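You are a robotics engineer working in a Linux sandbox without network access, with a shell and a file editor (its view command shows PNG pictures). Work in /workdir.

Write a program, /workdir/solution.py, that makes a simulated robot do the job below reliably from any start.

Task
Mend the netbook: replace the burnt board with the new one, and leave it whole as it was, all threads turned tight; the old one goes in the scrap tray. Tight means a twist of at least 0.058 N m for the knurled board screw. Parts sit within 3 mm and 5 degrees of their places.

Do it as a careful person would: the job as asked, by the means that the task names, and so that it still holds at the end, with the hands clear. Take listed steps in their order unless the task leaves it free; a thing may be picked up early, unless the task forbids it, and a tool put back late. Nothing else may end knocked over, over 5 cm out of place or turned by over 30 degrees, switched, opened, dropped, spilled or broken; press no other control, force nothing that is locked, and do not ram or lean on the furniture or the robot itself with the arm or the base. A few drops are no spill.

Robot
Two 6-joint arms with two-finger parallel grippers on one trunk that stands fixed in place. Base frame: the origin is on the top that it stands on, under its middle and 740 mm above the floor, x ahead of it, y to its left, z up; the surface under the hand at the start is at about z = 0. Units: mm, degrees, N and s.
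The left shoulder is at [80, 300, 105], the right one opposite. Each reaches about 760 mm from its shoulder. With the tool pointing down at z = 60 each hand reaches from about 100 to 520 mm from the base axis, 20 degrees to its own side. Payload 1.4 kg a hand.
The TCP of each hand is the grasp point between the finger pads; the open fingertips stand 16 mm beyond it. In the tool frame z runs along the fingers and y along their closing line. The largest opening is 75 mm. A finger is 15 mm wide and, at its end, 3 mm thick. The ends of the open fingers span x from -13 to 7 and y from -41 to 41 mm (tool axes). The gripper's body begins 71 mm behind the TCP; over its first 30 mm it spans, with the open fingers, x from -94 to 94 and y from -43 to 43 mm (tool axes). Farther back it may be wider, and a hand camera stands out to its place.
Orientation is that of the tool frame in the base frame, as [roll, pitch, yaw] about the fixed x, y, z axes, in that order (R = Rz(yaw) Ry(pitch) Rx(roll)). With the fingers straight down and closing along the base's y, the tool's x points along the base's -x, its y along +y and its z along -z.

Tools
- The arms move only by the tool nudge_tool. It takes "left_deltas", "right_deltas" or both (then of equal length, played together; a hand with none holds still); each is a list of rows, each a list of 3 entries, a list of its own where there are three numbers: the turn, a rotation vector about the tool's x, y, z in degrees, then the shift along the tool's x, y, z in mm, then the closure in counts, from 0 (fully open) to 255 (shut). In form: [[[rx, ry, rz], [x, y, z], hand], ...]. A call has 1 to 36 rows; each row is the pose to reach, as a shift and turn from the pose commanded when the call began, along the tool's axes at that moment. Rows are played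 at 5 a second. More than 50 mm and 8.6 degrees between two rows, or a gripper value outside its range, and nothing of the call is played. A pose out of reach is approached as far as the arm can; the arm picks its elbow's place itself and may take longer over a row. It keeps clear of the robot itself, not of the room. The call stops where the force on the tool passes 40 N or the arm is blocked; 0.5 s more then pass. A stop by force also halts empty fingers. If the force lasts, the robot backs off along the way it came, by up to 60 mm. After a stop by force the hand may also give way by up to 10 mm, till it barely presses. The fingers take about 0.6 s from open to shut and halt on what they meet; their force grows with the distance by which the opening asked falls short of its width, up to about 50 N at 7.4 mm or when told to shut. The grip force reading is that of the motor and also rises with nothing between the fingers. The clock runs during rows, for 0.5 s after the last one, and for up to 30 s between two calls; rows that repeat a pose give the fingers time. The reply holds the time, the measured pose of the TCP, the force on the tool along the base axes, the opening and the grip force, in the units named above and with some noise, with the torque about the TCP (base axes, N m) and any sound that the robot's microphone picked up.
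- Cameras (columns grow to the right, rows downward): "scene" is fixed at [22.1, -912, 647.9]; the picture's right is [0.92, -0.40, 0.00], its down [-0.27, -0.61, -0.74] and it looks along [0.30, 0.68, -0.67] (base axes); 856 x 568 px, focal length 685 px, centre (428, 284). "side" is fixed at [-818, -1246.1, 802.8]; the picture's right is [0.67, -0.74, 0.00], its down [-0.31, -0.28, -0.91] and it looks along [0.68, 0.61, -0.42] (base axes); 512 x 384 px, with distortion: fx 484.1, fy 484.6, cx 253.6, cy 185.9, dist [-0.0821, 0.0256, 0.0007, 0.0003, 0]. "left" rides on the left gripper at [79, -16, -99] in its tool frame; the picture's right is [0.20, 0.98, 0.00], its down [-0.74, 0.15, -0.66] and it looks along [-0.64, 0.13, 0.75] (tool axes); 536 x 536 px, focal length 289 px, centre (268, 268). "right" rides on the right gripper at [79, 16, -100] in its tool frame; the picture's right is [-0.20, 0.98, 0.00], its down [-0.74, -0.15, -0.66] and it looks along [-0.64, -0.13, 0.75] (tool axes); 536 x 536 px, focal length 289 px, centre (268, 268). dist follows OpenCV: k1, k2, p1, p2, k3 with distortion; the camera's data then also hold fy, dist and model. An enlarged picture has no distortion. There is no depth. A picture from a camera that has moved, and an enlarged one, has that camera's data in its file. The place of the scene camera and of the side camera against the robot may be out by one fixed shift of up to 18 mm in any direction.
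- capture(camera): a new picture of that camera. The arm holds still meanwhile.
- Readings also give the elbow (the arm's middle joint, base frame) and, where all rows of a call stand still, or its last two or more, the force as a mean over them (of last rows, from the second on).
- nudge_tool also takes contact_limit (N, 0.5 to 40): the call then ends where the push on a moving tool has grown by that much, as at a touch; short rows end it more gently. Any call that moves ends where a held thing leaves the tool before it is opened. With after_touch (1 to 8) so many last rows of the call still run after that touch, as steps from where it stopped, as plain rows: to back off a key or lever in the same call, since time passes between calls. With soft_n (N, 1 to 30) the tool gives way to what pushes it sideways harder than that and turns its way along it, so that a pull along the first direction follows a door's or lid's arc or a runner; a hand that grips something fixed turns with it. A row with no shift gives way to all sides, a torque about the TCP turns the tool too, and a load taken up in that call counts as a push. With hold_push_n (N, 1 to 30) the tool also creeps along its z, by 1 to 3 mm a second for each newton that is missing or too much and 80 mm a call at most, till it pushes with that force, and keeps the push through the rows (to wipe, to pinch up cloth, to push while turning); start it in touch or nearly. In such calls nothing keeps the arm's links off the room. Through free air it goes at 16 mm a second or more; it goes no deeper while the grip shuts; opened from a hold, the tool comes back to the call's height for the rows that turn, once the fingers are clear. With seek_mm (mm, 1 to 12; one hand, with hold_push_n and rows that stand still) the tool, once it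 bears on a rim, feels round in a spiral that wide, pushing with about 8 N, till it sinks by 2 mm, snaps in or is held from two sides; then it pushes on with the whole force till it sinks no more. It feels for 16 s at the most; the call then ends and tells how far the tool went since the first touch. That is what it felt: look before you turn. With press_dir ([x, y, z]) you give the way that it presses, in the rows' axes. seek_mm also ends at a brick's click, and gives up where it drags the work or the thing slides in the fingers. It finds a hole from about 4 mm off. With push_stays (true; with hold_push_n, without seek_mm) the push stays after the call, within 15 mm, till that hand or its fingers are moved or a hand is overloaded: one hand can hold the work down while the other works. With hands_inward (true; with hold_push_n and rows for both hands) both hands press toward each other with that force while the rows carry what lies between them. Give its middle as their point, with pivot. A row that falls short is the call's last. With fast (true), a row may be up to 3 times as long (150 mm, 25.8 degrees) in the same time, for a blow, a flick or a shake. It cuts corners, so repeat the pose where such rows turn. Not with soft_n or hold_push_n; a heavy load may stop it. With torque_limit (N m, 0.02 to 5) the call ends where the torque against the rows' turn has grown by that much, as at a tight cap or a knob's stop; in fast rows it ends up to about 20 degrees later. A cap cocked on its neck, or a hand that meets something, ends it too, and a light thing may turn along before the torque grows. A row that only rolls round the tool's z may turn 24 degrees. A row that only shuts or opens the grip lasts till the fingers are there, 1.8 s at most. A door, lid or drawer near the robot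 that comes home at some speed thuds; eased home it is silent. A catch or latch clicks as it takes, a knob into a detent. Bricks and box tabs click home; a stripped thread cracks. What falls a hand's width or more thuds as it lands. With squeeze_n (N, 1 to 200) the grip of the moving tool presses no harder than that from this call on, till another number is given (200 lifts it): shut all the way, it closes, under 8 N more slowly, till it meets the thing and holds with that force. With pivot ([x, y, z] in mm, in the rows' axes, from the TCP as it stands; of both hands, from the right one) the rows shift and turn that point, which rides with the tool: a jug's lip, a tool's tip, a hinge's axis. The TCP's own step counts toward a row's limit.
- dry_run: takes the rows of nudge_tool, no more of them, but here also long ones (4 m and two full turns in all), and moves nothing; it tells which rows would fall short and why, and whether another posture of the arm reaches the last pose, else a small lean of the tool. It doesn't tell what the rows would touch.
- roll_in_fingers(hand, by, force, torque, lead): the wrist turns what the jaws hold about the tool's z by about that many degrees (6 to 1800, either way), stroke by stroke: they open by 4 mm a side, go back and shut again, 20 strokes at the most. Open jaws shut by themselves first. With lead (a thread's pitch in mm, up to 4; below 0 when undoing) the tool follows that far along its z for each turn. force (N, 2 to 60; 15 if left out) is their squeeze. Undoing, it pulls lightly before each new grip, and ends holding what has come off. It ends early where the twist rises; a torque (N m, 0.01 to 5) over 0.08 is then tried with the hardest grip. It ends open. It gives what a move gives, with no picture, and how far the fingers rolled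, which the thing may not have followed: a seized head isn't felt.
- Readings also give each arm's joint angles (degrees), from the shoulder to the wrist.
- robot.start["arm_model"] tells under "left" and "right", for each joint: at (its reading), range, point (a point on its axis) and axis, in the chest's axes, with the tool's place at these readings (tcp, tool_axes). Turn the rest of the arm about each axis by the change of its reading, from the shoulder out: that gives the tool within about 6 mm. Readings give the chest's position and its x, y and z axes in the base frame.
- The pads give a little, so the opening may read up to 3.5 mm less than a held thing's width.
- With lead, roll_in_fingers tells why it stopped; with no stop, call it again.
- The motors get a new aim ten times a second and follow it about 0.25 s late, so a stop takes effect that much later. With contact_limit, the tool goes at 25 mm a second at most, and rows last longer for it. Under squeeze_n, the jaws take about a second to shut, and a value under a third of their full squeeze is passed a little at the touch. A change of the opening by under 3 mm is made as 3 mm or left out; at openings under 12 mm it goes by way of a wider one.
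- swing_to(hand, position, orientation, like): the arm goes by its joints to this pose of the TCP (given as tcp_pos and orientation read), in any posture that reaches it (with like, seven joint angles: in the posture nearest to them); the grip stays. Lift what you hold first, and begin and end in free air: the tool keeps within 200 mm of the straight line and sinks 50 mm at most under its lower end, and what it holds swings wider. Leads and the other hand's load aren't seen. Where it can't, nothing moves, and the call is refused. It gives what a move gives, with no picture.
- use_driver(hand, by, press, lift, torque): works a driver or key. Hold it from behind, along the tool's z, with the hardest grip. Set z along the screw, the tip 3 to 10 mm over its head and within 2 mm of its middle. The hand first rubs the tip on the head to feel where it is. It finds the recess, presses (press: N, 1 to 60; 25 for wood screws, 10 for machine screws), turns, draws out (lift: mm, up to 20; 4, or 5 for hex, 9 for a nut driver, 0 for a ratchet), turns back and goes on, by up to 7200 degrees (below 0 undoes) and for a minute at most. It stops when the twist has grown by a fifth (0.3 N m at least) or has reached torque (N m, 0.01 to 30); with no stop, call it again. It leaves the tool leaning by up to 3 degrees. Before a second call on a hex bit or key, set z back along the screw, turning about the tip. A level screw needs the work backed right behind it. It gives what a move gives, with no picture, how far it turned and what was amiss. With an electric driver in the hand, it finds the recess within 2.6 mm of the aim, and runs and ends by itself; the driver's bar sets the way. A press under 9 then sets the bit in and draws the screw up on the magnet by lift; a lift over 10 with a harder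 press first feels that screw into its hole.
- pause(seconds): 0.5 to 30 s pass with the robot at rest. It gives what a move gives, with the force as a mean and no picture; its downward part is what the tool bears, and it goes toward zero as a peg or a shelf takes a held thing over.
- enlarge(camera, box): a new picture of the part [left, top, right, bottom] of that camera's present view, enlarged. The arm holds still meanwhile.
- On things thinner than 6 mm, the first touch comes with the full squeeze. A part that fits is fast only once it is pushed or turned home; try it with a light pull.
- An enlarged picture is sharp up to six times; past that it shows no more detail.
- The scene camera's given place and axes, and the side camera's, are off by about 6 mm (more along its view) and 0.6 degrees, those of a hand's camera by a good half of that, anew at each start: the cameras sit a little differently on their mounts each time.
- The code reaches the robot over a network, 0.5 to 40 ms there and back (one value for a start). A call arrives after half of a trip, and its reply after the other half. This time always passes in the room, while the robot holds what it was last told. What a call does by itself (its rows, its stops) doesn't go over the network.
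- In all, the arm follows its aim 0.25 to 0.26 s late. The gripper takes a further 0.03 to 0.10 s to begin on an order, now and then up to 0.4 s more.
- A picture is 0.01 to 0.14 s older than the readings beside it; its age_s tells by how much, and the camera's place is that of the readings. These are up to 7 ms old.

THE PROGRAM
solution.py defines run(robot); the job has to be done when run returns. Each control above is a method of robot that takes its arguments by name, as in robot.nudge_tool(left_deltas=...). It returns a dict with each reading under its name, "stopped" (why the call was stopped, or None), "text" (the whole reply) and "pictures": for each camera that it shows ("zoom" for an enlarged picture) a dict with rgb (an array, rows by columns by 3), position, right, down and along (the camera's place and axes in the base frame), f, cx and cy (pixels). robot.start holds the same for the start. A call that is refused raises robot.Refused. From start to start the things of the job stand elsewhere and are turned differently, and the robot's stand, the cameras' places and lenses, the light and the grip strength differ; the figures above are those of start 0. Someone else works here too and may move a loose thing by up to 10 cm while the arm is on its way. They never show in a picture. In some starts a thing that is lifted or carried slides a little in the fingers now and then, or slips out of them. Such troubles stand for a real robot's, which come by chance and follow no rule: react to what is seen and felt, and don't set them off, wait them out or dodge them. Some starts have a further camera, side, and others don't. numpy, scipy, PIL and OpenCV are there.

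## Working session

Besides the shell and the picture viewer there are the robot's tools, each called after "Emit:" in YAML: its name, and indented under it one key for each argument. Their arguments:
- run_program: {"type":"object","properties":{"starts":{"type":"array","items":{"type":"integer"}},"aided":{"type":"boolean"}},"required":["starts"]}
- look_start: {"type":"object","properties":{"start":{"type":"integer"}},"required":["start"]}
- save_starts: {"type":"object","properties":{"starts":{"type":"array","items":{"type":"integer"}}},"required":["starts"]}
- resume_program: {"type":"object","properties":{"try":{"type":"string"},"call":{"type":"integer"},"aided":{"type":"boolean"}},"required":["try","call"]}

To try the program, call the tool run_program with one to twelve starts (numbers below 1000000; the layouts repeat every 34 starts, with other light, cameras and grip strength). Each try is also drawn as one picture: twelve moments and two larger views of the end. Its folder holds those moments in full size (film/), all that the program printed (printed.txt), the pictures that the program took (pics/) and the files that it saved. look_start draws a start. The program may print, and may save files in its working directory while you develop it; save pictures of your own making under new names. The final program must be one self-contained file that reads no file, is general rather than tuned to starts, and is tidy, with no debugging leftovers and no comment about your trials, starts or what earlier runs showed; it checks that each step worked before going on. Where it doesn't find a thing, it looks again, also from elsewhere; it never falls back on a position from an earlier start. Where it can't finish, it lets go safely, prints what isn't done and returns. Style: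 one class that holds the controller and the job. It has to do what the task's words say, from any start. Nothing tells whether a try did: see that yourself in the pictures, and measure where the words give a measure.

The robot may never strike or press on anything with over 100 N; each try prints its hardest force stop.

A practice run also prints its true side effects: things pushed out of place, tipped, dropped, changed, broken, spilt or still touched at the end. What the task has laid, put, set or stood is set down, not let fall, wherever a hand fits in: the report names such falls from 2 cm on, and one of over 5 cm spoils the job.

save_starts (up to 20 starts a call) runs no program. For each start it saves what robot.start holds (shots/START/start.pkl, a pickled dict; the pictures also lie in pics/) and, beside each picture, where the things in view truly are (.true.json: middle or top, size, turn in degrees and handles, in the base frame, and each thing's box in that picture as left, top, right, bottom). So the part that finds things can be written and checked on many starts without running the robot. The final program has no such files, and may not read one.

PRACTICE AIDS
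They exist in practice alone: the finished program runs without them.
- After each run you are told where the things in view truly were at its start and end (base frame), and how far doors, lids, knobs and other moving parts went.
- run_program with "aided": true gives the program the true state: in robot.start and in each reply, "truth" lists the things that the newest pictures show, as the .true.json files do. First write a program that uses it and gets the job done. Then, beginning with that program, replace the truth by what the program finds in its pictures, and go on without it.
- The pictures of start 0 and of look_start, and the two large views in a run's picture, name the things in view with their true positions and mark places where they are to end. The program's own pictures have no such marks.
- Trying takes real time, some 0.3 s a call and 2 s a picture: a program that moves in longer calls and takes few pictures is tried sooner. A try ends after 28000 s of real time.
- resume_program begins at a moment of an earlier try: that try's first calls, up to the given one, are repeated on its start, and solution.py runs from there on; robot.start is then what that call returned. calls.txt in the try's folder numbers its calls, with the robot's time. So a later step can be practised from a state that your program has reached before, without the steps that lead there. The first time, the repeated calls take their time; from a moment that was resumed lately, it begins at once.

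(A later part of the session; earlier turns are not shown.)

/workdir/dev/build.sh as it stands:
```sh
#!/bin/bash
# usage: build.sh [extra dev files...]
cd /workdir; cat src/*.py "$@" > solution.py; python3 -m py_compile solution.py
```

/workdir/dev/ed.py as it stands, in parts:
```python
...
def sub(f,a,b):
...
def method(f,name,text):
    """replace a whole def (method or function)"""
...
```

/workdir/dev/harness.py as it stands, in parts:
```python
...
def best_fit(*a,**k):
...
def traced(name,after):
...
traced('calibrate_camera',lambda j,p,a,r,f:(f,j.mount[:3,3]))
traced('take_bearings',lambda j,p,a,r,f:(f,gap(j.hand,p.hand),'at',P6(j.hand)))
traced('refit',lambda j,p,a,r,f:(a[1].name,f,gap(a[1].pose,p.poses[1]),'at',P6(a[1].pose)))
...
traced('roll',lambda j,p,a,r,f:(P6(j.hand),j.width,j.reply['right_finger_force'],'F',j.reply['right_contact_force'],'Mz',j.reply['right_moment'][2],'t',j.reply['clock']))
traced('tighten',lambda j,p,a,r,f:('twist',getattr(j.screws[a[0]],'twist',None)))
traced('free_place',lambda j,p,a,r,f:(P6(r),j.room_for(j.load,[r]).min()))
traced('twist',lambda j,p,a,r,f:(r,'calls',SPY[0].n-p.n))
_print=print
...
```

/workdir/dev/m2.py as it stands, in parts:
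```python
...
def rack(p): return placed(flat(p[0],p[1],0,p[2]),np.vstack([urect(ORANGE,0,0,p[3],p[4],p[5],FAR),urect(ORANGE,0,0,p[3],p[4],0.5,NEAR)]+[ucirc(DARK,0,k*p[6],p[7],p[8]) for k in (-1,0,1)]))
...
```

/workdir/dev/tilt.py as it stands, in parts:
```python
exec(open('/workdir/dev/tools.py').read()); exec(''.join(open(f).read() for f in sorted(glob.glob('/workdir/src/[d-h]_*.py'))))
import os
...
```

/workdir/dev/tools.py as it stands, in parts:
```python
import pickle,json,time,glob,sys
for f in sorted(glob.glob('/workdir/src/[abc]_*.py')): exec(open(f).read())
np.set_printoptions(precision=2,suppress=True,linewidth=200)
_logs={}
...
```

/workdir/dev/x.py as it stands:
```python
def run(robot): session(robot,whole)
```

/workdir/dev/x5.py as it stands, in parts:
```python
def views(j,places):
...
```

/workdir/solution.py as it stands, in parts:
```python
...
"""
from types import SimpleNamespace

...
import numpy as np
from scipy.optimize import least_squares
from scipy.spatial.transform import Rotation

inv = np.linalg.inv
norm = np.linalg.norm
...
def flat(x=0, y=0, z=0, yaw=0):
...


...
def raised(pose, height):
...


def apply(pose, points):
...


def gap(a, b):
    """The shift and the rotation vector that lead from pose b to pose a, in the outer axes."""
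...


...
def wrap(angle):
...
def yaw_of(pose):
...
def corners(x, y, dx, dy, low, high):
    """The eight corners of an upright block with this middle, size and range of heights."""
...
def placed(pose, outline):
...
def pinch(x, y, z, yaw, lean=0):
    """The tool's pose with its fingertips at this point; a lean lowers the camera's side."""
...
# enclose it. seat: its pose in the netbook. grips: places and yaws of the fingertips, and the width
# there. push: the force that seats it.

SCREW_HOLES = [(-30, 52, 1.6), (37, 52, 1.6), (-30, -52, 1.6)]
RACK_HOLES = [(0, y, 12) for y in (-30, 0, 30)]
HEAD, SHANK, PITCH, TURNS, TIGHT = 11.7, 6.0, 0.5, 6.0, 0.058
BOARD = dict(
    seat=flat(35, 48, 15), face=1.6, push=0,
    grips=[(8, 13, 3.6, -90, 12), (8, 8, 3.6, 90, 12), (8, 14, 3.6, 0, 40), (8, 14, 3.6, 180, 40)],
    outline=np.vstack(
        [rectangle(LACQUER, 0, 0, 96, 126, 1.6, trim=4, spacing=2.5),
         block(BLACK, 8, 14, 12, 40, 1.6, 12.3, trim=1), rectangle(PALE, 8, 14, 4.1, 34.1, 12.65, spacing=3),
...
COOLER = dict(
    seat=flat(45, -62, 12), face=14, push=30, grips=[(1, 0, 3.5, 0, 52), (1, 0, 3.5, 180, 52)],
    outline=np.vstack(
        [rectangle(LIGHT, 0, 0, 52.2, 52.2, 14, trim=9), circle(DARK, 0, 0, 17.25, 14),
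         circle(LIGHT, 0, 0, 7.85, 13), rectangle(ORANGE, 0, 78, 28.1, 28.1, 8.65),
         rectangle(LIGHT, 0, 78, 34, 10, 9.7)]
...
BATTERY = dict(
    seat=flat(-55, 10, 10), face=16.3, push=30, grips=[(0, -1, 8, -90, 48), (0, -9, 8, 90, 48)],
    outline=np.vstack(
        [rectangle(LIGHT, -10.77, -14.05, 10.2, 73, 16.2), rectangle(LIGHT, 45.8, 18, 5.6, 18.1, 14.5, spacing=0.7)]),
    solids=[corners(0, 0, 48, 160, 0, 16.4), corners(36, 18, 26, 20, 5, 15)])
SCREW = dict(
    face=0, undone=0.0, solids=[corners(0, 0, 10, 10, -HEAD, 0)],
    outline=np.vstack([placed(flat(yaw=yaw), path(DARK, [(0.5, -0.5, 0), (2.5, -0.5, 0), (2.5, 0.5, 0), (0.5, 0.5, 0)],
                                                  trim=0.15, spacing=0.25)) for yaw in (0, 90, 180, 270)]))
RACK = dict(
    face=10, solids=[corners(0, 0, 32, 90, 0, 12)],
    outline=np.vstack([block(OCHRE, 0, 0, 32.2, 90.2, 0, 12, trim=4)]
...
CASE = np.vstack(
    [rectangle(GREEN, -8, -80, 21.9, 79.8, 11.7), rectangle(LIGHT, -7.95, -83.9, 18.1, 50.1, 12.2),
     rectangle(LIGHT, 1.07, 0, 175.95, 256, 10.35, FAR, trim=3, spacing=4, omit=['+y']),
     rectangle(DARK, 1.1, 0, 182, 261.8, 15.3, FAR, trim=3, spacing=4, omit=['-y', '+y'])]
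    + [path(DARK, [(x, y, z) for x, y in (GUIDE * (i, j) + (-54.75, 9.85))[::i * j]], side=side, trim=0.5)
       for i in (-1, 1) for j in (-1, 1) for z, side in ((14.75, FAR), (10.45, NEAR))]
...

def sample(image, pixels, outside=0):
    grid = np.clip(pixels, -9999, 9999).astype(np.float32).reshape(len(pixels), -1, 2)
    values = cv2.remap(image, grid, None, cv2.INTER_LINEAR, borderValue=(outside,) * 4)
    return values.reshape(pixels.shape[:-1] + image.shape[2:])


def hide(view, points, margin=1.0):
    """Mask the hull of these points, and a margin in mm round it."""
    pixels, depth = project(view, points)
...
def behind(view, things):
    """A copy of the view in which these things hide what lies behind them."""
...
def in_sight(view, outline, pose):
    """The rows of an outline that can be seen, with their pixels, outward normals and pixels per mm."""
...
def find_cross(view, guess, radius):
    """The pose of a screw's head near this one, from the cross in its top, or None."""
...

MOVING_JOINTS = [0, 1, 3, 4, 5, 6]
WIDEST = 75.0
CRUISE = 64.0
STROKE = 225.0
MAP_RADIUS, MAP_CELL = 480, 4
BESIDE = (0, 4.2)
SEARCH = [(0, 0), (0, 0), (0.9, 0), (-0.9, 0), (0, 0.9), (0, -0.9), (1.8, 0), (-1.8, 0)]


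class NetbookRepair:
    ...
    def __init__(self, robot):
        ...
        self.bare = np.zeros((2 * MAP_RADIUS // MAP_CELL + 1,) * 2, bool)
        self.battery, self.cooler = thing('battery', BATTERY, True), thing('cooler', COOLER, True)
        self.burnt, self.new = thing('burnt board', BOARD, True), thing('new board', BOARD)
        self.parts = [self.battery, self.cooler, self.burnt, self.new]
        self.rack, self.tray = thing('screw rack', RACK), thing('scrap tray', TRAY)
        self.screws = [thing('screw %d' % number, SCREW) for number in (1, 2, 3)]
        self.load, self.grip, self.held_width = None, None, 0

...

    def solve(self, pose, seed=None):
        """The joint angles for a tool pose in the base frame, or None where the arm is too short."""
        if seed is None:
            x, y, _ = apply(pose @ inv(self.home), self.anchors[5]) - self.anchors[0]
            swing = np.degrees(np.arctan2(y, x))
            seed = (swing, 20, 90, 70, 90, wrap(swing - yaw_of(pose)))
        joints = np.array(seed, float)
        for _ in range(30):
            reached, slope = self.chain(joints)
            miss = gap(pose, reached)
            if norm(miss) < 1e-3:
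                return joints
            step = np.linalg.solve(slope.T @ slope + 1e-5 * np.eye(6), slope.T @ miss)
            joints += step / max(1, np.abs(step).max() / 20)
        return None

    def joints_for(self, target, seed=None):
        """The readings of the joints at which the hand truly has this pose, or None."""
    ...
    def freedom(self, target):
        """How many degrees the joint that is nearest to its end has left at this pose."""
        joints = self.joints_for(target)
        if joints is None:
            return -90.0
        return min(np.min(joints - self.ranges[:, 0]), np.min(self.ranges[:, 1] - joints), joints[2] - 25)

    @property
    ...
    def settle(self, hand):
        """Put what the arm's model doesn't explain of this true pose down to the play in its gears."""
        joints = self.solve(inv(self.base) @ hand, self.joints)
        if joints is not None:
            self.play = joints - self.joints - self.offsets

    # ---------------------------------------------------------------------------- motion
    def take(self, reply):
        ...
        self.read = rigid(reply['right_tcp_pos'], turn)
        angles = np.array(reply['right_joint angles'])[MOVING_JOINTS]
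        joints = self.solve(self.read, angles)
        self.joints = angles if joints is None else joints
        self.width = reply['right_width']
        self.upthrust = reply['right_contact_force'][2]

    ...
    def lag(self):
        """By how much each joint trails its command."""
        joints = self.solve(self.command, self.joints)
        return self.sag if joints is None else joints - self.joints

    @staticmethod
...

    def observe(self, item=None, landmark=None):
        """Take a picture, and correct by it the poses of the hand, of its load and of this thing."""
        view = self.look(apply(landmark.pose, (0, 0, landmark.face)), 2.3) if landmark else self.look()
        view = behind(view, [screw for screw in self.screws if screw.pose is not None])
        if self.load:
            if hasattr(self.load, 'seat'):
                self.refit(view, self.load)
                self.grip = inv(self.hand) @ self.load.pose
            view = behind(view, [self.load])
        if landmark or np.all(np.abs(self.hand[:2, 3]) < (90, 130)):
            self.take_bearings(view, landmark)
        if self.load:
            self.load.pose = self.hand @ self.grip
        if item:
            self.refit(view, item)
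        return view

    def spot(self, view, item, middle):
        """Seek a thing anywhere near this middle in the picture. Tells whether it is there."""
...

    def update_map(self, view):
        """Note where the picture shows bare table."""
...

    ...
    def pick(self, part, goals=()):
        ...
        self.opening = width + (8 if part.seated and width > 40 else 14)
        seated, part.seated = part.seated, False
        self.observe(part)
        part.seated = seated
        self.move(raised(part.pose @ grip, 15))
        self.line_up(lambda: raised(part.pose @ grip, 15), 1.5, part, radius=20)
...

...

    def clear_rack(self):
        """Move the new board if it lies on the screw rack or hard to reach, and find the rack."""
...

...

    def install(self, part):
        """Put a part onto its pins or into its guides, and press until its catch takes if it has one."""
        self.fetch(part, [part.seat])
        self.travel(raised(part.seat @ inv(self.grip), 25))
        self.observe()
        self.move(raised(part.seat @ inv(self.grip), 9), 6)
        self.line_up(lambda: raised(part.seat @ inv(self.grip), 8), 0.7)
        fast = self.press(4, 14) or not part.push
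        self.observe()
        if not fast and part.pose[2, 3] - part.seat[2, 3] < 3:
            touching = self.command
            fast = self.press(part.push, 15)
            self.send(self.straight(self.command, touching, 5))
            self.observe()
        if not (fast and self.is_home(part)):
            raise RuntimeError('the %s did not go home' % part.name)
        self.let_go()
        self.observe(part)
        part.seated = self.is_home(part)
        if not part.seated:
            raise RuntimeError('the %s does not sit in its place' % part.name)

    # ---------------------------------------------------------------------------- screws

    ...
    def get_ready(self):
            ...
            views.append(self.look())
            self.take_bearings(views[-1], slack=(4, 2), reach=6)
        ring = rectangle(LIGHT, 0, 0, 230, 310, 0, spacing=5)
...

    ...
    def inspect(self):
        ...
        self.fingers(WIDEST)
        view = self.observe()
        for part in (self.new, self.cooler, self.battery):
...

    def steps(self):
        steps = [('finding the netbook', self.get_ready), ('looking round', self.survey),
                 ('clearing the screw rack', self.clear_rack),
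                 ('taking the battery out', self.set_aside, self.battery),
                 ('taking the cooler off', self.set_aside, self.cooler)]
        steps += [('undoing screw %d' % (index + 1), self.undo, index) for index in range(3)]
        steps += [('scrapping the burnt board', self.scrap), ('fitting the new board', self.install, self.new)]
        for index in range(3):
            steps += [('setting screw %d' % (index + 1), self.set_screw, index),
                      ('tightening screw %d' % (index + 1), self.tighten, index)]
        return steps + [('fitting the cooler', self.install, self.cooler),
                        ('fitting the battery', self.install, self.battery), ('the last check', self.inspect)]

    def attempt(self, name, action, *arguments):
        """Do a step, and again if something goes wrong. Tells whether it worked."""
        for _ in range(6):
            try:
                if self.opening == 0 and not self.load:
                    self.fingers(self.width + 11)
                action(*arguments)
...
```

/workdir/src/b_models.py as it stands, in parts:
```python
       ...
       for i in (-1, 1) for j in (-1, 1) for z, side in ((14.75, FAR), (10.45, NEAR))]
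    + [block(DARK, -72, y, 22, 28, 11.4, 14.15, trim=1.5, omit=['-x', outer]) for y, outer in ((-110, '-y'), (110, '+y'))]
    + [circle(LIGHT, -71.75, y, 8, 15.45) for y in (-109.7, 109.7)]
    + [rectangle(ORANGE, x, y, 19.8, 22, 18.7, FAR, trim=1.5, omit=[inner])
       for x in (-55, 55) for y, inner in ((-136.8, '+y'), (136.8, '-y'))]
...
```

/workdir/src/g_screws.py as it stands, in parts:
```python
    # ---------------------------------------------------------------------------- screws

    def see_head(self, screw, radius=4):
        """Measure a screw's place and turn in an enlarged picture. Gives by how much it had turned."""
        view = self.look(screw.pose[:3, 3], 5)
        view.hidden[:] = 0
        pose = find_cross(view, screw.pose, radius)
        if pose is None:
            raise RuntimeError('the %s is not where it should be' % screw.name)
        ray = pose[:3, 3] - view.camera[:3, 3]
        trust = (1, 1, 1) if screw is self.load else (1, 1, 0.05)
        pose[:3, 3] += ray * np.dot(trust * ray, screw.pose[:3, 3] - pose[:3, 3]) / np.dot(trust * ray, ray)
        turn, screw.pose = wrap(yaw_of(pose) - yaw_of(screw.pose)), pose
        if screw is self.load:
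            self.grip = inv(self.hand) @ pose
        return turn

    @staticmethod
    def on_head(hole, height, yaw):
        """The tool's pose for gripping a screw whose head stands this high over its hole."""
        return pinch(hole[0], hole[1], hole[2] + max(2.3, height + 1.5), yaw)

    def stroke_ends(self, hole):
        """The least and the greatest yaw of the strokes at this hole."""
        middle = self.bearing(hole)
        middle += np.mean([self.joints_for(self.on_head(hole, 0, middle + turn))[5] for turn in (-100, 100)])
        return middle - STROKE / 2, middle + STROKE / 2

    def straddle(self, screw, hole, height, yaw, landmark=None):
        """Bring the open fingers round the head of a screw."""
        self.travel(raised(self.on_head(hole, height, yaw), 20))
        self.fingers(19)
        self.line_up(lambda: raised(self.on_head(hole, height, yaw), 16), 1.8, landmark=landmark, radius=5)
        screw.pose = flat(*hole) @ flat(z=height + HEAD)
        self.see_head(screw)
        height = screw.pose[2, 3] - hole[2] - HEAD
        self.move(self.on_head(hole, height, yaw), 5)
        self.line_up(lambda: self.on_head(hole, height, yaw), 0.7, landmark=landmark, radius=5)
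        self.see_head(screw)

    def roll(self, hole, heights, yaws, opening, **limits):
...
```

```bash
cd /workdir; cp -r src dev/src_026; python3 - <<'E'
exec(open('/workdir/dev/ed.py').read())
sub('a','from scipy.optimize import least_squares\n','')
sub('/workdir/dev/tools.py','import pickle,json,time,glob,sys\n','import pickle,json,time,glob,sys\nfrom scipy.optimize import least_squares\n')
# models
sub('b','''# there. push: the force that seats it.
''','''# there. push: the force that seats it. holes: where screws go in. undone: turns from a screw's seat.
''')
sub('b',"seat=flat(35, 48, 15), face=1.6, push=0,","seat=flat(35, 48, 15), face=1.6, push=0, holes=SCREW_HOLES,")
sub('b',"face=10, solids=[corners(0, 0, 32, 90, 0, 12)],","face=10, holes=RACK_HOLES, solids=[corners(0, 0, 32, 90, 0, 12)],")
method('b','thing','''
def thing(name, model, **state):
    return SimpleNamespace(**{'name': name, 'pose': None, 'seated': False, 'missed': False, 'grain': 1,
                              **model, **state})
''')
method('c','sample','''
def sample(image, pixels, outside=0):
    shape = pixels.shape[:-1] + image.shape[2:]
    if not pixels.size:
        return np.zeros(shape)
    grid = np.clip(pixels, -9999, 9999).astype(np.float32).reshape(len(pixels), -1, 2)
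    return cv2.remap(image, grid, None, cv2.INTER_LINEAR, borderValue=(outside,) * 4).reshape(shape)
''')
# controller
sub('d','''        self.battery, self.cooler = thing('battery', BATTERY, True), thing('cooler', COOLER, True)
        self.burnt, self.new = thing('burnt board', BOARD, True), thing('new board', BOARD)
''','''        self.netbook = thing('netbook', {'outline': CASE}, pose=np.eye(4))
        self.battery = thing('battery', BATTERY, pose=BATTERY['seat'], seated=True)
        self.cooler = thing('cooler', COOLER, pose=COOLER['seat'], seated=True)
        self.burnt = thing('burnt board', BOARD, pose=BOARD['seat'], seated=True)
        self.new = thing('new board', BOARD)
''')
sub('d',"self.screws = [thing('screw %d' % number, SCREW) for number in (1, 2, 3)]",
 """self.screws = [thing(name + ' screw', SCREW, index=index)
                       for index, name in enumerate(('first', 'second', 'third'))]""")
method('d','solve','''
    def solve(self, pose, seed=None):
        """The joint angles for a tool pose in the base frame; the seed, if any, where the arm is too short."""
        x, y, _ = apply(pose @ inv(self.home), self.anchors[5]) - self.anchors[0]
        swing = np.degrees(np.arctan2(y, x))
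        joints = np.array((swing, 20, 90, 70, 90, wrap(swing - yaw_of(pose))) if seed is None else seed, float)
        for _ in range(30):
            reached, slope = self.chain(joints)
            miss = gap(pose, reached)
            if norm(miss) < 1e-3:
                return joints
            step = np.linalg.solve(slope.T @ slope + 1e-5 * np.eye(6), slope.T @ miss)
            joints += step / max(1, np.abs(step).max() / 20)
        if seed is None:
            raise RuntimeError('a pose is out of reach')
        return seed
''')
method('d','joints_for','''
    def joints_for(self, target):
        """The readings of the joints at which the hand truly has this pose."""
        return self.solve(inv(self.base) @ target) - self.offsets - self.play
''')
sub('d','''        joints = self.joints_for(target)
        if joints is None:
            return -90.0
''','''        try:
            joints = self.joints_for(target)
        except RuntimeError:
            return -90.0
''')
sub('d','''        joints = self.solve(inv(self.base) @ hand, self.joints)
        if joints is not None:
            self.play = joints - self.joints - self.offsets
''','''        modelled = self.joints + self.offsets
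        self.play = self.solve(inv(self.base) @ hand, modelled) - modelled
''')
sub('d','''        angles = np.array(reply['right_joint angles'])[MOVING_JOINTS]
        joints = self.solve(self.read, angles)
        self.joints = angles if joints is None else joints
''','''        self.joints = self.solve(self.read, np.array(reply['right_joint angles'])[MOVING_JOINTS])
''')
sub('d','''        joints = self.solve(self.command, self.joints)
        return self.sag if joints is None else joints - self.joints
''','''        return self.solve(self.command, self.joints + self.sag) - self.joints
''')
sub('d','''        joints = self.joints_for(target)
        if joints is None:
            raise RuntimeError('a pose is out of reach')
        return self.chain(np.clip(joints + self.sag + lead, *self.ranges.T))[0]
''','''        return self.chain(np.clip(self.joints_for(target) + self.sag + lead, *self.ranges.T))[0]
''')
sub('d','''MOVING_JOINTS = [0, 1, 3, 4, 5, 6]
WIDEST = 75.0
CRUISE = 64.0
STROKE = 225.0
MAP_RADIUS, MAP_CELL = 480, 4
BESIDE = (0, 4.2)
SEARCH = [(0, 0), (0, 0), (0.9, 0), (-0.9, 0), (0, 0.9), (0, -0.9), (1.8, 0), (-1.8, 0)]
''','''MOVING_JOINTS = [0, 1, 3, 4, 5, 6]
WIDEST, ROUND_HEAD = 75.0, 19.0   # openings of the fingers
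CRUISE = 64.0                     # the tool's height on its way
STROKE = 225.0                    # the wrist's turn for each grip on a screw
MAP_RADIUS, MAP_CELL = 480, 4     # the map of bare table round the shoulder
BESIDE = (0, 4.2)                 # where a screw's tip feels for the surface, and then for its hole
SEARCH = [(0, 0), (0, 0), (0.9, 0), (-0.9, 0), (0, 0.9), (0, -0.9), (1.8, 0), (-1.8, 0)]
''')
# looking
method('e','take_bearings','''
    def take_bearings(self, view, landmark, slack=(1.5, 0.7), reach=4):
        """Correct the hand's pose, and the view's, by the netbook or by the rack."""
        outline, share = placed(landmark.pose, landmark.outline), 0.75
        if landmark is self.netbook:
            seated = [part for part in self.parts if part.seated]
            outline, share = np.vstack([in_sight(behind(view, seated), outline, np.eye(4))[0]]
                                       + [placed(part.pose, part.outline) for part in seated]), 0.5
        found = best_fit(view, outline, np.eye(4), slack, reach, self.hand[:3, 3])
        hand = inv(found.pose) @ self.hand
        landmark.missed = found.share < share or found.count < 40 or norm(gap(hand, self.hand)) > 3 * reach
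        if landmark.missed:
            raise RuntimeError('the %s is not seen where it should be' % landmark.name)
        (self.learn if found.count > 350 else self.settle)(hand)
        view.camera = self.hand @ self.mount
''')
method('e','observe','''
    def observe(self, item=None, landmark=None):
        """Take a picture, and correct by it the poses of the load, of the hand against a landmark, and of a thing."""
        view = self.look(apply(self.rack.pose, (0, 0, self.rack.face)), 2.3) if landmark is self.rack else self.look()
        view = behind(view, [screw for screw in self.screws if screw.pose is not None])
        if self.load:
            if hasattr(self.load, 'seat'):
                self.refit(view, self.load)
                self.grip = inv(self.hand) @ self.load.pose
            view = behind(view, [self.load])
        if landmark:
            self.take_bearings(view, landmark)
        if self.load:
            self.load.pose = self.hand @ self.grip
        if item:
            self.refit(view, item)
        return view
''')
sub('e','''    def update_map(self, view):''','''    def find_rack(self):
        """Find the rack, which stands level and looks the same from both ends."""
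        before = 0 if self.rack.pose is None else yaw_of(self.rack.pose)
        self.find(self.rack)
        self.rack.pose = flat(*self.rack.pose[:2, 3], 0, before + wrap(2 * (yaw_of(self.rack.pose) - before)) / 2)
        self.rack.missed = False

    def update_map(self, view):''')
# handling
sub('f','''        seated, part.seated = part.seated, False
        self.observe(part)
        part.seated = seated
''','''        self.observe(part)
''')
method('f','clear_rack','''
    def covers_rack(self, part):
        if self.rack.pose is None:
            return True
        holes = apply(inv(part.pose) @ self.rack.pose, self.rack.holes)
        return np.all(np.abs(holes) < (75, 90, 50), axis=1).any()

    def clear_rack(self):
        """Move the new board if it lies on the screw rack or hard to reach, and find the rack."""
        if not self.load:
            self.find(self.new)
        if self.load or self.covers_rack(self.new) or not self.choose_grip(self.new, self.new.pose, [self.new.seat]):
            self.set_aside(self.new)
        self.find_rack()
''')
method('f','install','''
    def install(self, part):
        """Put a part onto its pins or into its guides, and press until its catch takes if it has one."""
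        self.fetch(part, [part.seat])
        self.travel(raised(part.seat @ inv(self.grip), 25))
        self.observe(landmark=self.netbook)
        self.move(raised(part.seat @ inv(self.grip), 9), 6)
        self.line_up(lambda: raised(part.seat @ inv(self.grip), 8), 0.7, landmark=self.netbook)
        fast = self.press(4, 14) or not part.push
        self.observe(landmark=self.netbook)
        if not fast and part.pose[2, 3] - part.seat[2, 3] < 3:
            touching = self.command
            fast = self.press(part.push, 15)
            self.send(self.straight(self.command, touching, 5))
            self.observe(landmark=self.netbook)
        if not (fast and self.is_home(part)):
            raise RuntimeError('the %s did not go home' % part.name)
        self.let_go()
        self.observe(part, self.netbook)
        part.seated = self.is_home(part)
        if not part.seated:
            raise RuntimeError('the %s does not sit in its place' % part.name)
''')
open('/workdir/src/g_screws.py','w').write('''    # ---------------------------------------------------------------------------- screws

    def choose_hole(self, screw, holder):
        """Make a screw's hole in a board or in the rack the one to work at. Gives the hand's easiest yaw there."""
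        if holder is self.rack and self.rack.missed:
            self.find_rack()
        screw.hole = apply(holder.pose, holder.holes[screw.index])
        screw.landmark = self.rack if holder is self.rack else self.netbook
        return self.bearing(screw.hole)

    @staticmethod
    def height_of(screw):
        """How high a screw's head stands over its hole."""
        return screw.pose[2, 3] - screw.hole[2] - HEAD

    @staticmethod
    def on_head(screw, height, yaw):
        """The tool's pose for gripping a screw whose head stands this high."""
        x, y, z = screw.hole
        return pinch(x, y, z + max(2.3, height + 1.5), yaw)

    def stroke_ends(self, screw):
        """The least and the greatest yaw of the strokes at a screw."""
        middle = self.bearing(screw.hole)
        middle += np.mean([self.joints_for(self.on_head(screw, 0, middle + turn))[5] for turn in (-100, 100)])
        return middle - STROKE / 2, middle + STROKE / 2

    def see_head(self, screw):
        """Measure a screw's place and turn in an enlarged picture. Gives by how much it had turned."""
        for zoom, radius in ((5, 4), (4, 6)):
            view = self.look(screw.pose[:3, 3], zoom)
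            view.hidden[:] = 0
            pose = find_cross(view, screw.pose, radius)
            if pose is not None:
                break
        else:
            raise RuntimeError('the %s is not where it should be' % screw.name)
        ray = pose[:3, 3] - view.camera[:3, 3]
        trust = (1, 1, 1) if screw is self.load else (1, 1, 0.05)
        pose[:3, 3] += ray * np.dot(trust * ray, screw.pose[:3, 3] - pose[:3, 3]) / np.dot(trust * ray, ray)
        turn, screw.pose = wrap(yaw_of(pose) - yaw_of(screw.pose)), pose
        if screw is self.load:
            self.grip = inv(self.hand) @ pose
        return turn

    def hover(self, screw, height, yaw):
        self.travel(raised(self.on_head(screw, height, yaw), 20))
        self.fingers(ROUND_HEAD)
        self.line_up(lambda: raised(self.on_head(screw, height, yaw), 16), 1.8, landmark=screw.landmark, radius=5)

    def locate(self, screw, height, yaw):
        """Measure a screw that stands in its hole, from this yaw or else from others. Gives the one that served."""
        for side in (yaw, self.bearing(screw.hole) + 45, self.bearing(screw.hole) - 45):
            self.hover(screw, height, side)
            screw.pose = flat(*screw.hole) @ flat(z=height + HEAD)
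            with suppress(RuntimeError):
                self.see_head(screw)
                return side
        raise RuntimeError('the %s does not stand in its hole' % screw.name)

    def straddle(self, screw, height, yaw):
        """Bring the open fingers round the head of a screw."""
        if self.locate(screw, height, yaw) != yaw:
            self.hover(screw, height, yaw)
        goal = self.on_head(screw, self.height_of(screw), yaw)
        self.move(goal, 5)
        self.line_up(lambda: goal, 0.7, landmark=screw.landmark, radius=5)
        self.see_head(screw)

    def roll(self, screw, heights, yaws, opening, **limits):
        """Shut or open the fingers, and then turn them about a screw's axis. Gives the yaw that they reach."""
        count = int(abs(yaws[1] - yaws[0]) / (23 if opening else 16)) + 2
        rows = [self.aim_for(self.on_head(screw, height, yaw))
                for height, yaw in np.linspace((heights[0], yaws[0]), (heights[1], yaws[1]), count)[1:]]
        self.opening = opening
        self.send([self.command] + rows, fast=True, squeeze_n=55, **limits)
        return np.mean(yaws) + wrap(yaw_of(self.hand) - np.mean(yaws))

    def stroke(self, screw, start, end, **limits):
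        """Grip a screw and turn it. Gives the yaw that the fingers reach."""
        height = self.height_of(screw)
        after = float(np.clip(height + PITCH * (end - start) / 360, 0, PITCH * TURNS))
        reached = self.roll(screw, (height, after), (start, end), 0, **limits)
        if not 6 < self.width < 12:
            raise RuntimeError('the fingers lost the head of the %s' % screw.name)
        screw.pose = flat(*screw.hole) @ flat(z=after + HEAD, yaw=yaw_of(screw.pose) + reached - start)
        screw.undone += (reached - start) / 360
        return reached

    def turn_back(self, screw, reached, start):
        """Let go of a screw and turn the fingers back. Tells whether it had followed them in the stroke."""
        height = self.height_of(screw)
        self.roll(screw, (height, height), (reached, start), ROUND_HEAD)
        self.line_up(lambda: self.on_head(screw, height, start), 1.5, landmark=screw.landmark, radius=0)
        return abs(self.see_head(screw)) < 20

    def twist(self, screw, yaw):
        """Turn a seated screw on in small steps until it is well tight. Gives the twist beyond the wrist's friction."""
        idle, turning = [], []
        for step in range(26):
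            self.roll(screw, (0, 0), (yaw - 6 * step, yaw - 6 * step - 6), ROUND_HEAD if step < 6 else 0)
            (idle if step < 6 else turning).append(self.reply['right_moment'][2])
            if len(turning) >= 4 and np.mean(turning[-4:]) - np.mean(idle) > 1.6 * TIGHT:
                break
        self.fingers(ROUND_HEAD)
        return np.mean(turning[-max(4, len(turning) // 2):]) - np.mean(idle)

    def lift_screw(self, screw):
        """Grip the screw between the fingers and pull lightly. Tells whether it came out."""
        self.hold(screw, 10, 45)
        pose = screw.pose
        self.observe(landmark=screw.landmark)
        screw.pose = pose
        self.see_head(screw)
        start = self.hand
        for _ in range(5):
            self.send([raised(self.command, 2)])
            if self.upthrust < -9:
                break
        self.see_head(screw)
        if screw.pose[2, 3] - pose[2, 3] < 4:
            self.move(start)
            self.load, screw.pose = None, pose
            self.fingers(ROUND_HEAD)
            return False
        screw.undone = TURNS
        self.move(raised(start, 20), 5)
        return True

    def insert(self, screw, yaw, depth):
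        """Put the shank of the screw in the fingers this deep into its hole.

        A first touch beside the hole gives its height, and so how far along the line of sight it truly is.
        """
        aim = screw.hole

        def above(height, shift):
            upright = flat(*aim, yaw) @ flat(*shift, height + SHANK + HEAD)
            return upright @ flat(yaw=-yaw_of(inv(self.grip))) @ inv(self.grip)

        def touch(height, shift, tolerance):
            self.move(above(height, shift), 5)
            self.line_up(lambda: above(height, shift), tolerance, landmark=screw.landmark, radius=0)
            self.press(3, depth + height + 4)
            self.observe(landmark=screw.landmark)
            self.see_head(screw)
            return self.height_of(screw) - SHANK

        self.travel(above(12, BESIDE))
        self.observe(landmark=screw.landmark)
        self.see_head(screw)
        surface = touch(4, BESIDE, 1.2)
        ray = (self.hand @ self.mount)[:3, 3] - screw.hole
        aim = screw.hole + ray * surface / ray[2]
        for shift in SEARCH:
            self.move(raised(self.hand, 5), 5)
            if touch(2.8, shift, 0.45) < surface - 0.65 * depth:
                return
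        raise RuntimeError('the %s does not go into its hole' % screw.name)

    def undo(self, screw):
        """Unscrew a screw from the burnt board, and end holding it."""
        self.choose_hole(screw, self.burnt)
        if self.load and self.lift_screw(screw):
            return
        low, high = self.stroke_ends(screw)
        self.straddle(screw, PITCH * min(screw.undone, TURNS), low)
        while screw.undone < 2 * TURNS:
            reached = self.stroke(screw, low, high)
            if screw.undone > TURNS - 0.5 and self.lift_screw(screw):
                return
            self.turn_back(screw, reached, low)
        raise RuntimeError('the %s does not come loose' % screw.name)

    def store(self, screw):
        """Stand the screw that the fingers hold in the rack."""
        yaw = self.choose_hole(screw, self.rack)
        if self.load:
            self.insert(screw, yaw, SHANK)
            self.let_go()
        self.locate(screw, 0, yaw)

    def set_screw(self, screw):
        """Take a screw from the rack, put it into its hole in the new board and start its thread."""
        if screw.undone >= TURNS:
            if not self.load:
                self.straddle(screw, 0, self.choose_hole(screw, self.rack))
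                if not self.lift_screw(screw):
                    raise RuntimeError('the %s does not come out of the rack' % screw.name)
            yaw = self.choose_hole(screw, self.new)
            self.insert(screw, yaw, SHANK - PITCH * TURNS)
            low, _ = self.stroke_ends(screw)
            pressed = self.hand[2, 3] - self.on_head(screw, 0, yaw)[2, 3] - 1.5
            screw.undone = TURNS + (low - yaw) / 360
            self.roll(screw, (pressed, pressed), (yaw, low), 0)
        if self.load and self.lift_screw(screw):
            raise RuntimeError('the thread of the %s did not take' % screw.name)

    def tighten(self, screw):
        """Turn a screw down onto the new board, and then tight."""
        low, high = self.stroke_ends(screw)
        self.straddle(screw, PITCH * max(screw.undone, 0), high)
        for _ in range(18):
            reached = self.stroke(screw, high, low, torque_limit=0.07)
            stopped = self.reply['stopped']
            followed = self.turn_back(screw, reached, high)
            if (stopped or not followed) and screw.undone < 0.1:
                if self.twist(screw, high) > 1.15 * TIGHT:
                    return
                self.straddle(screw, 0, high)
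        raise RuntimeError('the %s does not draw tight' % screw.name)

''')
sub('a','from types import SimpleNamespace','from contextlib import suppress\nfrom types import SimpleNamespace')
sub('h','self.take_bearings(views[-1], slack=(4, 2), reach=6)','self.take_bearings(views[-1], self.netbook, slack=(4, 2), reach=6)')
sub('h','view = self.observe()','view = self.observe(landmark=self.netbook)')
method('h','steps','''
    def steps(self):
        steps = [('finding the netbook', self.get_ready),
                 ('looking round', self.survey),
                 ('clearing the screw rack', self.clear_rack),
                 ('taking the battery out', self.set_aside, self.battery),
                 ('taking the cooler off', self.set_aside, self.cooler)]
        for screw in self.screws:
            steps += [('undoing the ' + screw.name, self.undo, screw),
                      ('storing the ' + screw.name, self.store, screw)]
        steps += [('scrapping the burnt board', self.scrap),
                  ('fitting the new board', self.install, self.new)]
        for screw in self.screws:
            steps += [('setting the ' + screw.name, self.set_screw, screw),
                      ('tightening the ' + screw.name, self.tighten, screw)]
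        return steps + [('fitting the cooler', self.install, self.cooler),
                        ('fitting the battery', self.install, self.battery),
                        ('the last check', self.inspect)]
''')
sub('/workdir/dev/harness.py',"traced('tighten',lambda j,p,a,r,f:('twist',getattr(j.screws[a[0]],'twist',None)))\n","")
sub('/workdir/dev/harness.py',"traced('twist',lambda j,p,a,r,f:(r,'calls',SPY[0].n-p.n))","traced('twist',lambda j,p,a,r,f:(r,'calls',SPY[0].n-p.n,'undone %.2f'%a[0].undone,setattr(a[0],'twist',r) or ''))")
E
dev/build.sh dev/harness.py dev/x.py; python3 -m pyflakes solution.py 2>/dev/null | head; awk 'length>120{print FILENAME": "FNR": "length}' src/*.py; cat dev/past.py; cat dev/margins.py
```

```text
src/b_models.py: 130: 122
import re,glob,sys,numpy as np
np.set_printoptions(precision=2,suppress=True,linewidth=200)
R=[];C=[]
for d in sorted(glob.glob('/workdir/runs/%s_*'%sys.argv[1])):
    for part in open(d+'/trace.txt').read().split('==== '):
        if part.startswith('setting'):
            H=[float(l.split('at [')[1].split(']')[0].split()[4]) for l in part.split(' roll ')[0].split('\n') if 'see_head' in l and 'at [' in l]; y0=H[-1]
        if not part.startswith('tightening') or 'tighten twist' not in part: continue
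        L=part.split('\n'); H=[(i,float(l.split('at [')[1].split(']')[0].split()[4])) for i,l in enumerate(L) if 'see_head' in l and 'at [' in l]
        rolls=[(float(re.search(r'roll \[(.*?)\]',l)[1].split()[4]),float(l.split('Mz ')[1].split()[0])) for l in L[H[-1][0]:] if ' roll ' in l]
        a=(y0-H[-1][1]+20)%90-20; idle=np.mean([m for _,m in rolls[:6]])
        R.append((a,a+rolls[5][0]-rolls[-1][0],float(part.split('tighten twist ')[1].split()[0]),part.count('!!'),part.count(' twist ')-1))
        C+=[(a+rolls[5][0]-y,m-idle) for y,m in rolls[6:]]
R=np.array(R);C=np.array(C); print(len(R)); print(np.percentile(R,[0,5,25,50,75,95,100],axis=0).T)
for lo in range(10,90,8):
    k=(C[:,0]>=lo)&(C[:,0]<lo+8)
    if k.any(): print(lo,k.sum(),C[k,1].mean().round(3),C[k,1].std().round(3))
import re,glob,sys,pickle,numpy as np
np.set_printoptions(precision=1,suppress=True,linewidth=200)
for d in sorted(glob.glob('/workdir/runs/%s_*'%sys.argv[1])):
    L=open(d+'/trace.txt').read().split('\n'); step=''; touches={}; p=False; lu=[]; parks=[]
    for l in L:
        if '====' in l: step=l.split('==== ')[1]
        if ' press ' in l: p=True
        elif 'see_head' in l and p and 'at [' in l:
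            z=float(l.split('at [')[1].split(']')[0].split()[2]); touches.setdefault(step,[]).append(z); p=False
        elif 'travel' in l: p=False
        m=re.search(r'line_up calls (\d+)',l)
        if m: lu.append((int(m[1])+1)//2)
        m=re.search(r'free_place \[(.*)\] (\S+)',l)
        if m: parks.append((np.array(m[1].split(),float),float(m[2])))
    st=pickle.load(open(sorted(glob.glob(d+'/state_*'))[0],'rb')); sh=(st['base']@np.r_[st['anchors'][0],1])[:2]
    log=pickle.load(open(d+'/log.pkl','rb')); F=[(np.linalg.norm(e['reply']['right_contact_force']),e['n']) for e in log if 'right_contact_force' in e['reply']]
    print(d[-3:],' '.join(k[0]+k[-1]+':'+','.join('%.1f'%(z-v[0]) for z in v[1:]) for k,v in touches.items()),'| lu',sorted(lu)[-3:],'| park',[(int(np.linalg.norm(p[:2]-sh)),int(np.degrees(np.arctan2(*(p[:2]-sh)[::-1]))),int(r)) for p,r in parks],'F %.0f@%d'%max(F))
```

```bash
cd /workdir; python3 - <<'E'
exec(open('/workdir/dev/ed.py').read())
sub('b','''    + [block(DARK, -72, y, 22, 28, 11.4, 14.15, trim=1.5, omit=['-x', outer]) for y, outer in ((-110, '-y'), (110, '+y'))]
''','''    + [block(DARK, -72, y, 22, 28, 11.4, 14.15, trim=1.5, omit=['-x', outer])
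       for y, outer in ((-110, '-y'), (110, '+y'))]
''')
sub('/workdir/dev/past.py',"'tighten twist' not in part","'   twist ' not in part")
sub('/workdir/dev/past.py',"float(part.split('tighten twist ')[1].split()[0]),part.count('!!'),part.count(' twist ')-1","float(part.split('   twist ')[-1].split()[0]),part.count('!!'),part.count(' twist ')")
sub('/workdir/dev/margins.py',"k[0]+k[-1]+':'","k[1]+k.split()[-2][0]+':'")
E
dev/build.sh dev/harness.py dev/x.py
```

```text
(no output)
```

Emit:
run_program:
  starts: [204,229,232,236]

```text
start 204: the program ran to its end; ended at 1121 s after 1020 calls; force stops 0; side effects: none; picture: runs/028_start204/film.png
truly, at the start (base frame, mm): new board middle [408.0, 28.0, 16.0], turned -103.0 degrees; knurled board screw middle [403.0, -167.0, 19.0], turned -90.0 degrees; knurled board screw middle [336.0, -167.0, 19.0], turned -90.0 degrees; knurled board screw middle [336.0, -272.0, 19.0], turned -90.0 degrees; netbook cooler middle [382.0, -303.0, 20.0], turned -90.0 degrees; netbook battery middle [289.0, -257.0, 18.0], turned -90.0 degrees; burnt board middle [366.0, -219.0, 21.0], turned -90.0 degrees; scrap top [354.0, -526.0, 4.0], turned -112.0 degrees; red power plug middle [292.0, 223.0, 6.0], turned 180.0 degrees; netbook leaflet middle [595.0, -293.0, 133.0], turned -94.0 degrees; yellow network plug middle [327.0, 167.0, 7.0], turned 180.0 degrees; wiring chart middle [603.0, 375.0, 133.0], turned -90.0 degrees; green data plug middle [257.0, 163.0, 5.0], turned 180.0 degrees; scrap tray middle [354.0, -526.0, 13.0], turned -112.0 degrees; foam pad middle [395.0, -2.0, 5.0], turned -79.0 degrees
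truly, at the end (base frame, mm): new board middle [366.0, -220.0, 21.0], turned -89.0 degrees; knurled board screw middle [403.0, -168.0, 19.0], turned -174.0 degrees; knurled board screw middle [336.0, -167.0, 19.0], turned -175.0 degrees; knurled board screw middle [336.0, -272.0, 19.0], turned -170.0 degrees; netbook cooler middle [382.0, -303.0, 20.0], turned -90.0 degrees; netbook battery middle [289.0, -258.0, 18.0], turned -90.0 degrees; burnt board middle [356.0, -528.0, 10.0], turned 68.0 degrees; scrap top [354.0, -526.0, 4.0], turned -112.0 degrees; red power plug middle [292.0, 223.0, 6.0], turned 180.0 degrees; yellow network plug middle [327.0, 167.0, 7.0], turned 180.0 degrees; wiring chart middle [603.0, 375.0, 133.0], turned -90.0 degrees; green data plug middle [257.0, 163.0, 5.0], turned 180.0 degrees; netbook leaflet middle [595.0, -293.0, 133.0], turned -94.0 degrees; foam pad middle [395.0, -2.0, 5.0], turned -79.0 degrees; scrap tray middle [354.0, -526.0, 13.0], turned -112.0 degrees
Trouble in fitting the cooler: the cooler slipped out of the fingers.
mended; twists [0.108, 0.1, 0.117]
real time 881 cpu 59

start 229: the program ran to its end; ended at 1130 s after 1076 calls; force stops 0; side effects: none; picture: runs/028_start229/film.png
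truly, at the start (base frame, mm): new board middle [418.0, 4.0, 16.0], turned -10.0 degrees; knurled board screw middle [403.0, -167.0, 19.0], turned -90.0 degrees; knurled board screw middle [336.0, -167.0, 19.0], turned -90.0 degrees; knurled board screw middle [336.0, -272.0, 19.0], turned -90.0 degrees; netbook cooler middle [382.0, -303.0, 20.0], turned -90.0 degrees; netbook battery middle [289.0, -257.0, 18.0], turned -90.0 degrees; burnt board middle [366.0, -219.0, 21.0], turned -90.0 degrees; scrap top [374.0, -514.0, 4.0], turned -97.0 degrees; red power plug middle [292.0, 223.0, 6.0], turned 180.0 degrees; yellow network plug middle [327.0, 167.0, 7.0], turned 180.0 degrees; netbook leaflet middle [603.0, -275.0, 133.0], turned -89.0 degrees; wiring chart middle [603.0, 375.0, 133.0], turned -90.0 degrees; black power plug middle [222.0, 218.0, 6.0], turned 180.0 degrees; green data plug middle [257.0, 163.0, 5.0], turned 180.0 degrees; scrap tray middle [374.0, -514.0, 13.0], turned -97.0 degrees; blue data plug middle [187.0, 173.0, 5.0], turned 180.0 degrees
truly, at the end (base frame, mm): new board middle [366.0, -219.0, 21.0], turned -90.0 degrees; knurled board screw middle [403.0, -168.0, 19.0], turned 179.0 degrees; knurled board screw middle [336.0, -167.0, 19.0], turned -167.0 degrees; knurled board screw middle [336.0, -272.0, 19.0], turned -167.0 degrees; netbook cooler middle [382.0, -303.0, 20.0], turned -90.0 degrees; netbook battery middle [288.0, -258.0, 18.0], turned -90.0 degrees; burnt board middle [374.0, -514.0, 10.0], turned 83.0 degrees; scrap top [374.0, -514.0, 4.0], turned -97.0 degrees; red power plug middle [292.0, 223.0, 6.0], turned 180.0 degrees; yellow network plug middle [327.0, 167.0, 7.0], turned 180.0 degrees; wiring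 chart middle [603.0, 375.0, 133.0], turned -90.0 degrees; black power plug middle [222.0, 218.0, 6.0], turned 180.0 degrees; green data plug middle [257.0, 163.0, 5.0], turned 180.0 degrees; netbook leaflet middle [603.0, -275.0, 133.0], turned -89.0 degrees; blue data plug middle [187.0, 173.0, 5.0], turned 180.0 degrees; scrap tray middle [374.0, -514.0, 13.0], turned -97.0 degrees
Trouble in fitting the battery: the battery slipped out of the fingers.
mended; twists [0.118, 0.102, 0.11]
real time 884 cpu 58

start 232: the program ran to its end; ended at 1119 s after 1065 calls; force stops 0; side effects: none; picture: runs/028_start232/film.png
truly, at the start (base frame, mm): new board middle [355.0, 35.0, 17.0], turned 84.0 degrees; knurled board screw middle [403.0, -167.0, 19.0], turned -90.0 degrees; knurled board screw middle [336.0, -167.0, 19.0], turned -90.0 degrees; knurled board screw middle [336.0, -272.0, 19.0], turned -90.0 degrees; netbook cooler middle [382.0, -303.0, 20.0], turned -90.0 degrees; netbook battery middle [289.0, -257.0, 18.0], turned -90.0 degrees; burnt board middle [366.0, -219.0, 21.0], turned -90.0 degrees; scrap top [384.0, -529.0, 4.0], turned -87.0 degrees; red power plug middle [292.0, 223.0, 6.0], turned 180.0 degrees; yellow network plug middle [327.0, 167.0, 7.0], turned 180.0 degrees; netbook leaflet middle [588.0, -234.0, 133.0], turned -91.0 degrees; wiring chart middle [603.0, 375.0, 133.0], turned -90.0 degrees; black power plug middle [222.0, 218.0, 6.0], turned 180.0 degrees; green data plug middle [257.0, 163.0, 5.0], turned 180.0 degrees; scrap tray middle [384.0, -529.0, 13.0], turned -87.0 degrees; blue data plug middle [187.0, 173.0, 5.0], turned 180.0 degrees
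truly, at the end (base frame, mm): new board middle [367.0, -219.0, 21.0], turned -90.0 degrees; knurled board screw middle [403.0, -168.0, 19.0], turned 157.0 degrees; knurled board screw middle [336.0, -168.0, 19.0], turned -177.0 degrees; knurled board screw middle [336.0, -272.0, 19.0], turned 163.0 degrees; netbook cooler middle [382.0, -303.0, 20.0], turned -90.0 degrees; netbook battery middle [288.0, -258.0, 18.0], turned -90.0 degrees; burnt board middle [382.0, -529.0, 10.0], turned -88.0 degrees; scrap top [384.0, -529.0, 4.0], turned -87.0 degrees; red power plug middle [292.0, 223.0, 6.0], turned 180.0 degrees; yellow network plug middle [327.0, 167.0, 7.0], turned 180.0 degrees; wiring chart middle [603.0, 375.0, 133.0], turned -90.0 degrees; black power plug middle [222.0, 218.0, 6.0], turned 180.0 degrees; green data plug middle [257.0, 163.0, 5.0], turned 180.0 degrees; netbook leaflet middle [588.0, -234.0, 133.0], turned -91.0 degrees; blue data plug middle [187.0, 173.0, 5.0], turned 180.0 degrees; foam pad middle [390.0, 7.0, 5.0], turned -85.0 degrees
mended; twists [0.117, 0.201, 0.122]
real time 873 cpu 59

start 236: the program ran to its end; ended at 1102 s after 1006 calls; force stops 0; side effects: none; picture: runs/028_start236/film.png
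truly, at the start (base frame, mm): new board middle [437.0, 10.0, 16.0], turned 110.0 degrees; knurled board screw middle [403.0, -217.0, 19.0], turned -90.0 degrees; knurled board screw middle [336.0, -217.0, 19.0], turned -90.0 degrees; knurled board screw middle [336.0, -322.0, 19.0], turned -90.0 degrees; netbook cooler middle [382.0, -353.0, 20.0], turned -90.0 degrees; netbook battery middle [289.0, -307.0, 18.0], turned -90.0 degrees; burnt board middle [366.0, -269.0, 21.0], turned -90.0 degrees; scrap top [400.0, -574.0, 4.0], turned -91.0 degrees; netbook leaflet middle [590.0, -309.0, 133.0], turned -90.0 degrees; wiring chart middle [603.0, 325.0, 133.0], turned -90.0 degrees; red power plug middle [292.0, 173.0, 6.0], turned 180.0 degrees; black power plug middle [222.0, 168.0, 6.0], turned 180.0 degrees; green data plug middle [257.0, 113.0, 5.0], turned 180.0 degrees; foam pad middle [406.0, -58.0, 5.0], turned -83.0 degrees; blue data plug middle [187.0, 123.0, 5.0], turned 180.0 degrees; scrap tray middle [400.0, -574.0, 13.0], turned -91.0 degrees
truly, at the end (base frame, mm): new board middle [366.0, -269.0, 21.0], turned -90.0 degrees; knurled board screw middle [403.0, -218.0, 19.0], turned -175.0 degrees; knurled board screw middle [336.0, -217.0, 19.0], turned 179.0 degrees; knurled board screw middle [336.0, -321.0, 19.0], turned -169.0 degrees; netbook cooler middle [382.0, -353.0, 20.0], turned -90.0 degrees; netbook battery middle [288.0, -308.0, 18.0], turned -90.0 degrees; burnt board middle [400.0, -574.0, 10.0], turned -91.0 degrees; scrap top [400.0, -574.0, 4.0], turned -91.0 degrees; wiring chart middle [603.0, 325.0, 133.0], turned -90.0 degrees; yellow network plug middle [327.0, 117.0, 7.0], turned 180.0 degrees; black power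 plug middle [222.0, 168.0, 6.0], turned 180.0 degrees; netbook leaflet middle [590.0, -309.0, 133.0], turned -90.0 degrees; foam pad middle [406.0, -58.0, 5.0], turned -83.0 degrees; scrap tray middle [400.0, -574.0, 13.0], turned -91.0 degrees; blue data plug middle [187.0, 123.0, 5.0], turned 180.0 degrees
mended; twists [0.096, 0.094, 0.105]
real time 855 cpu 71
```

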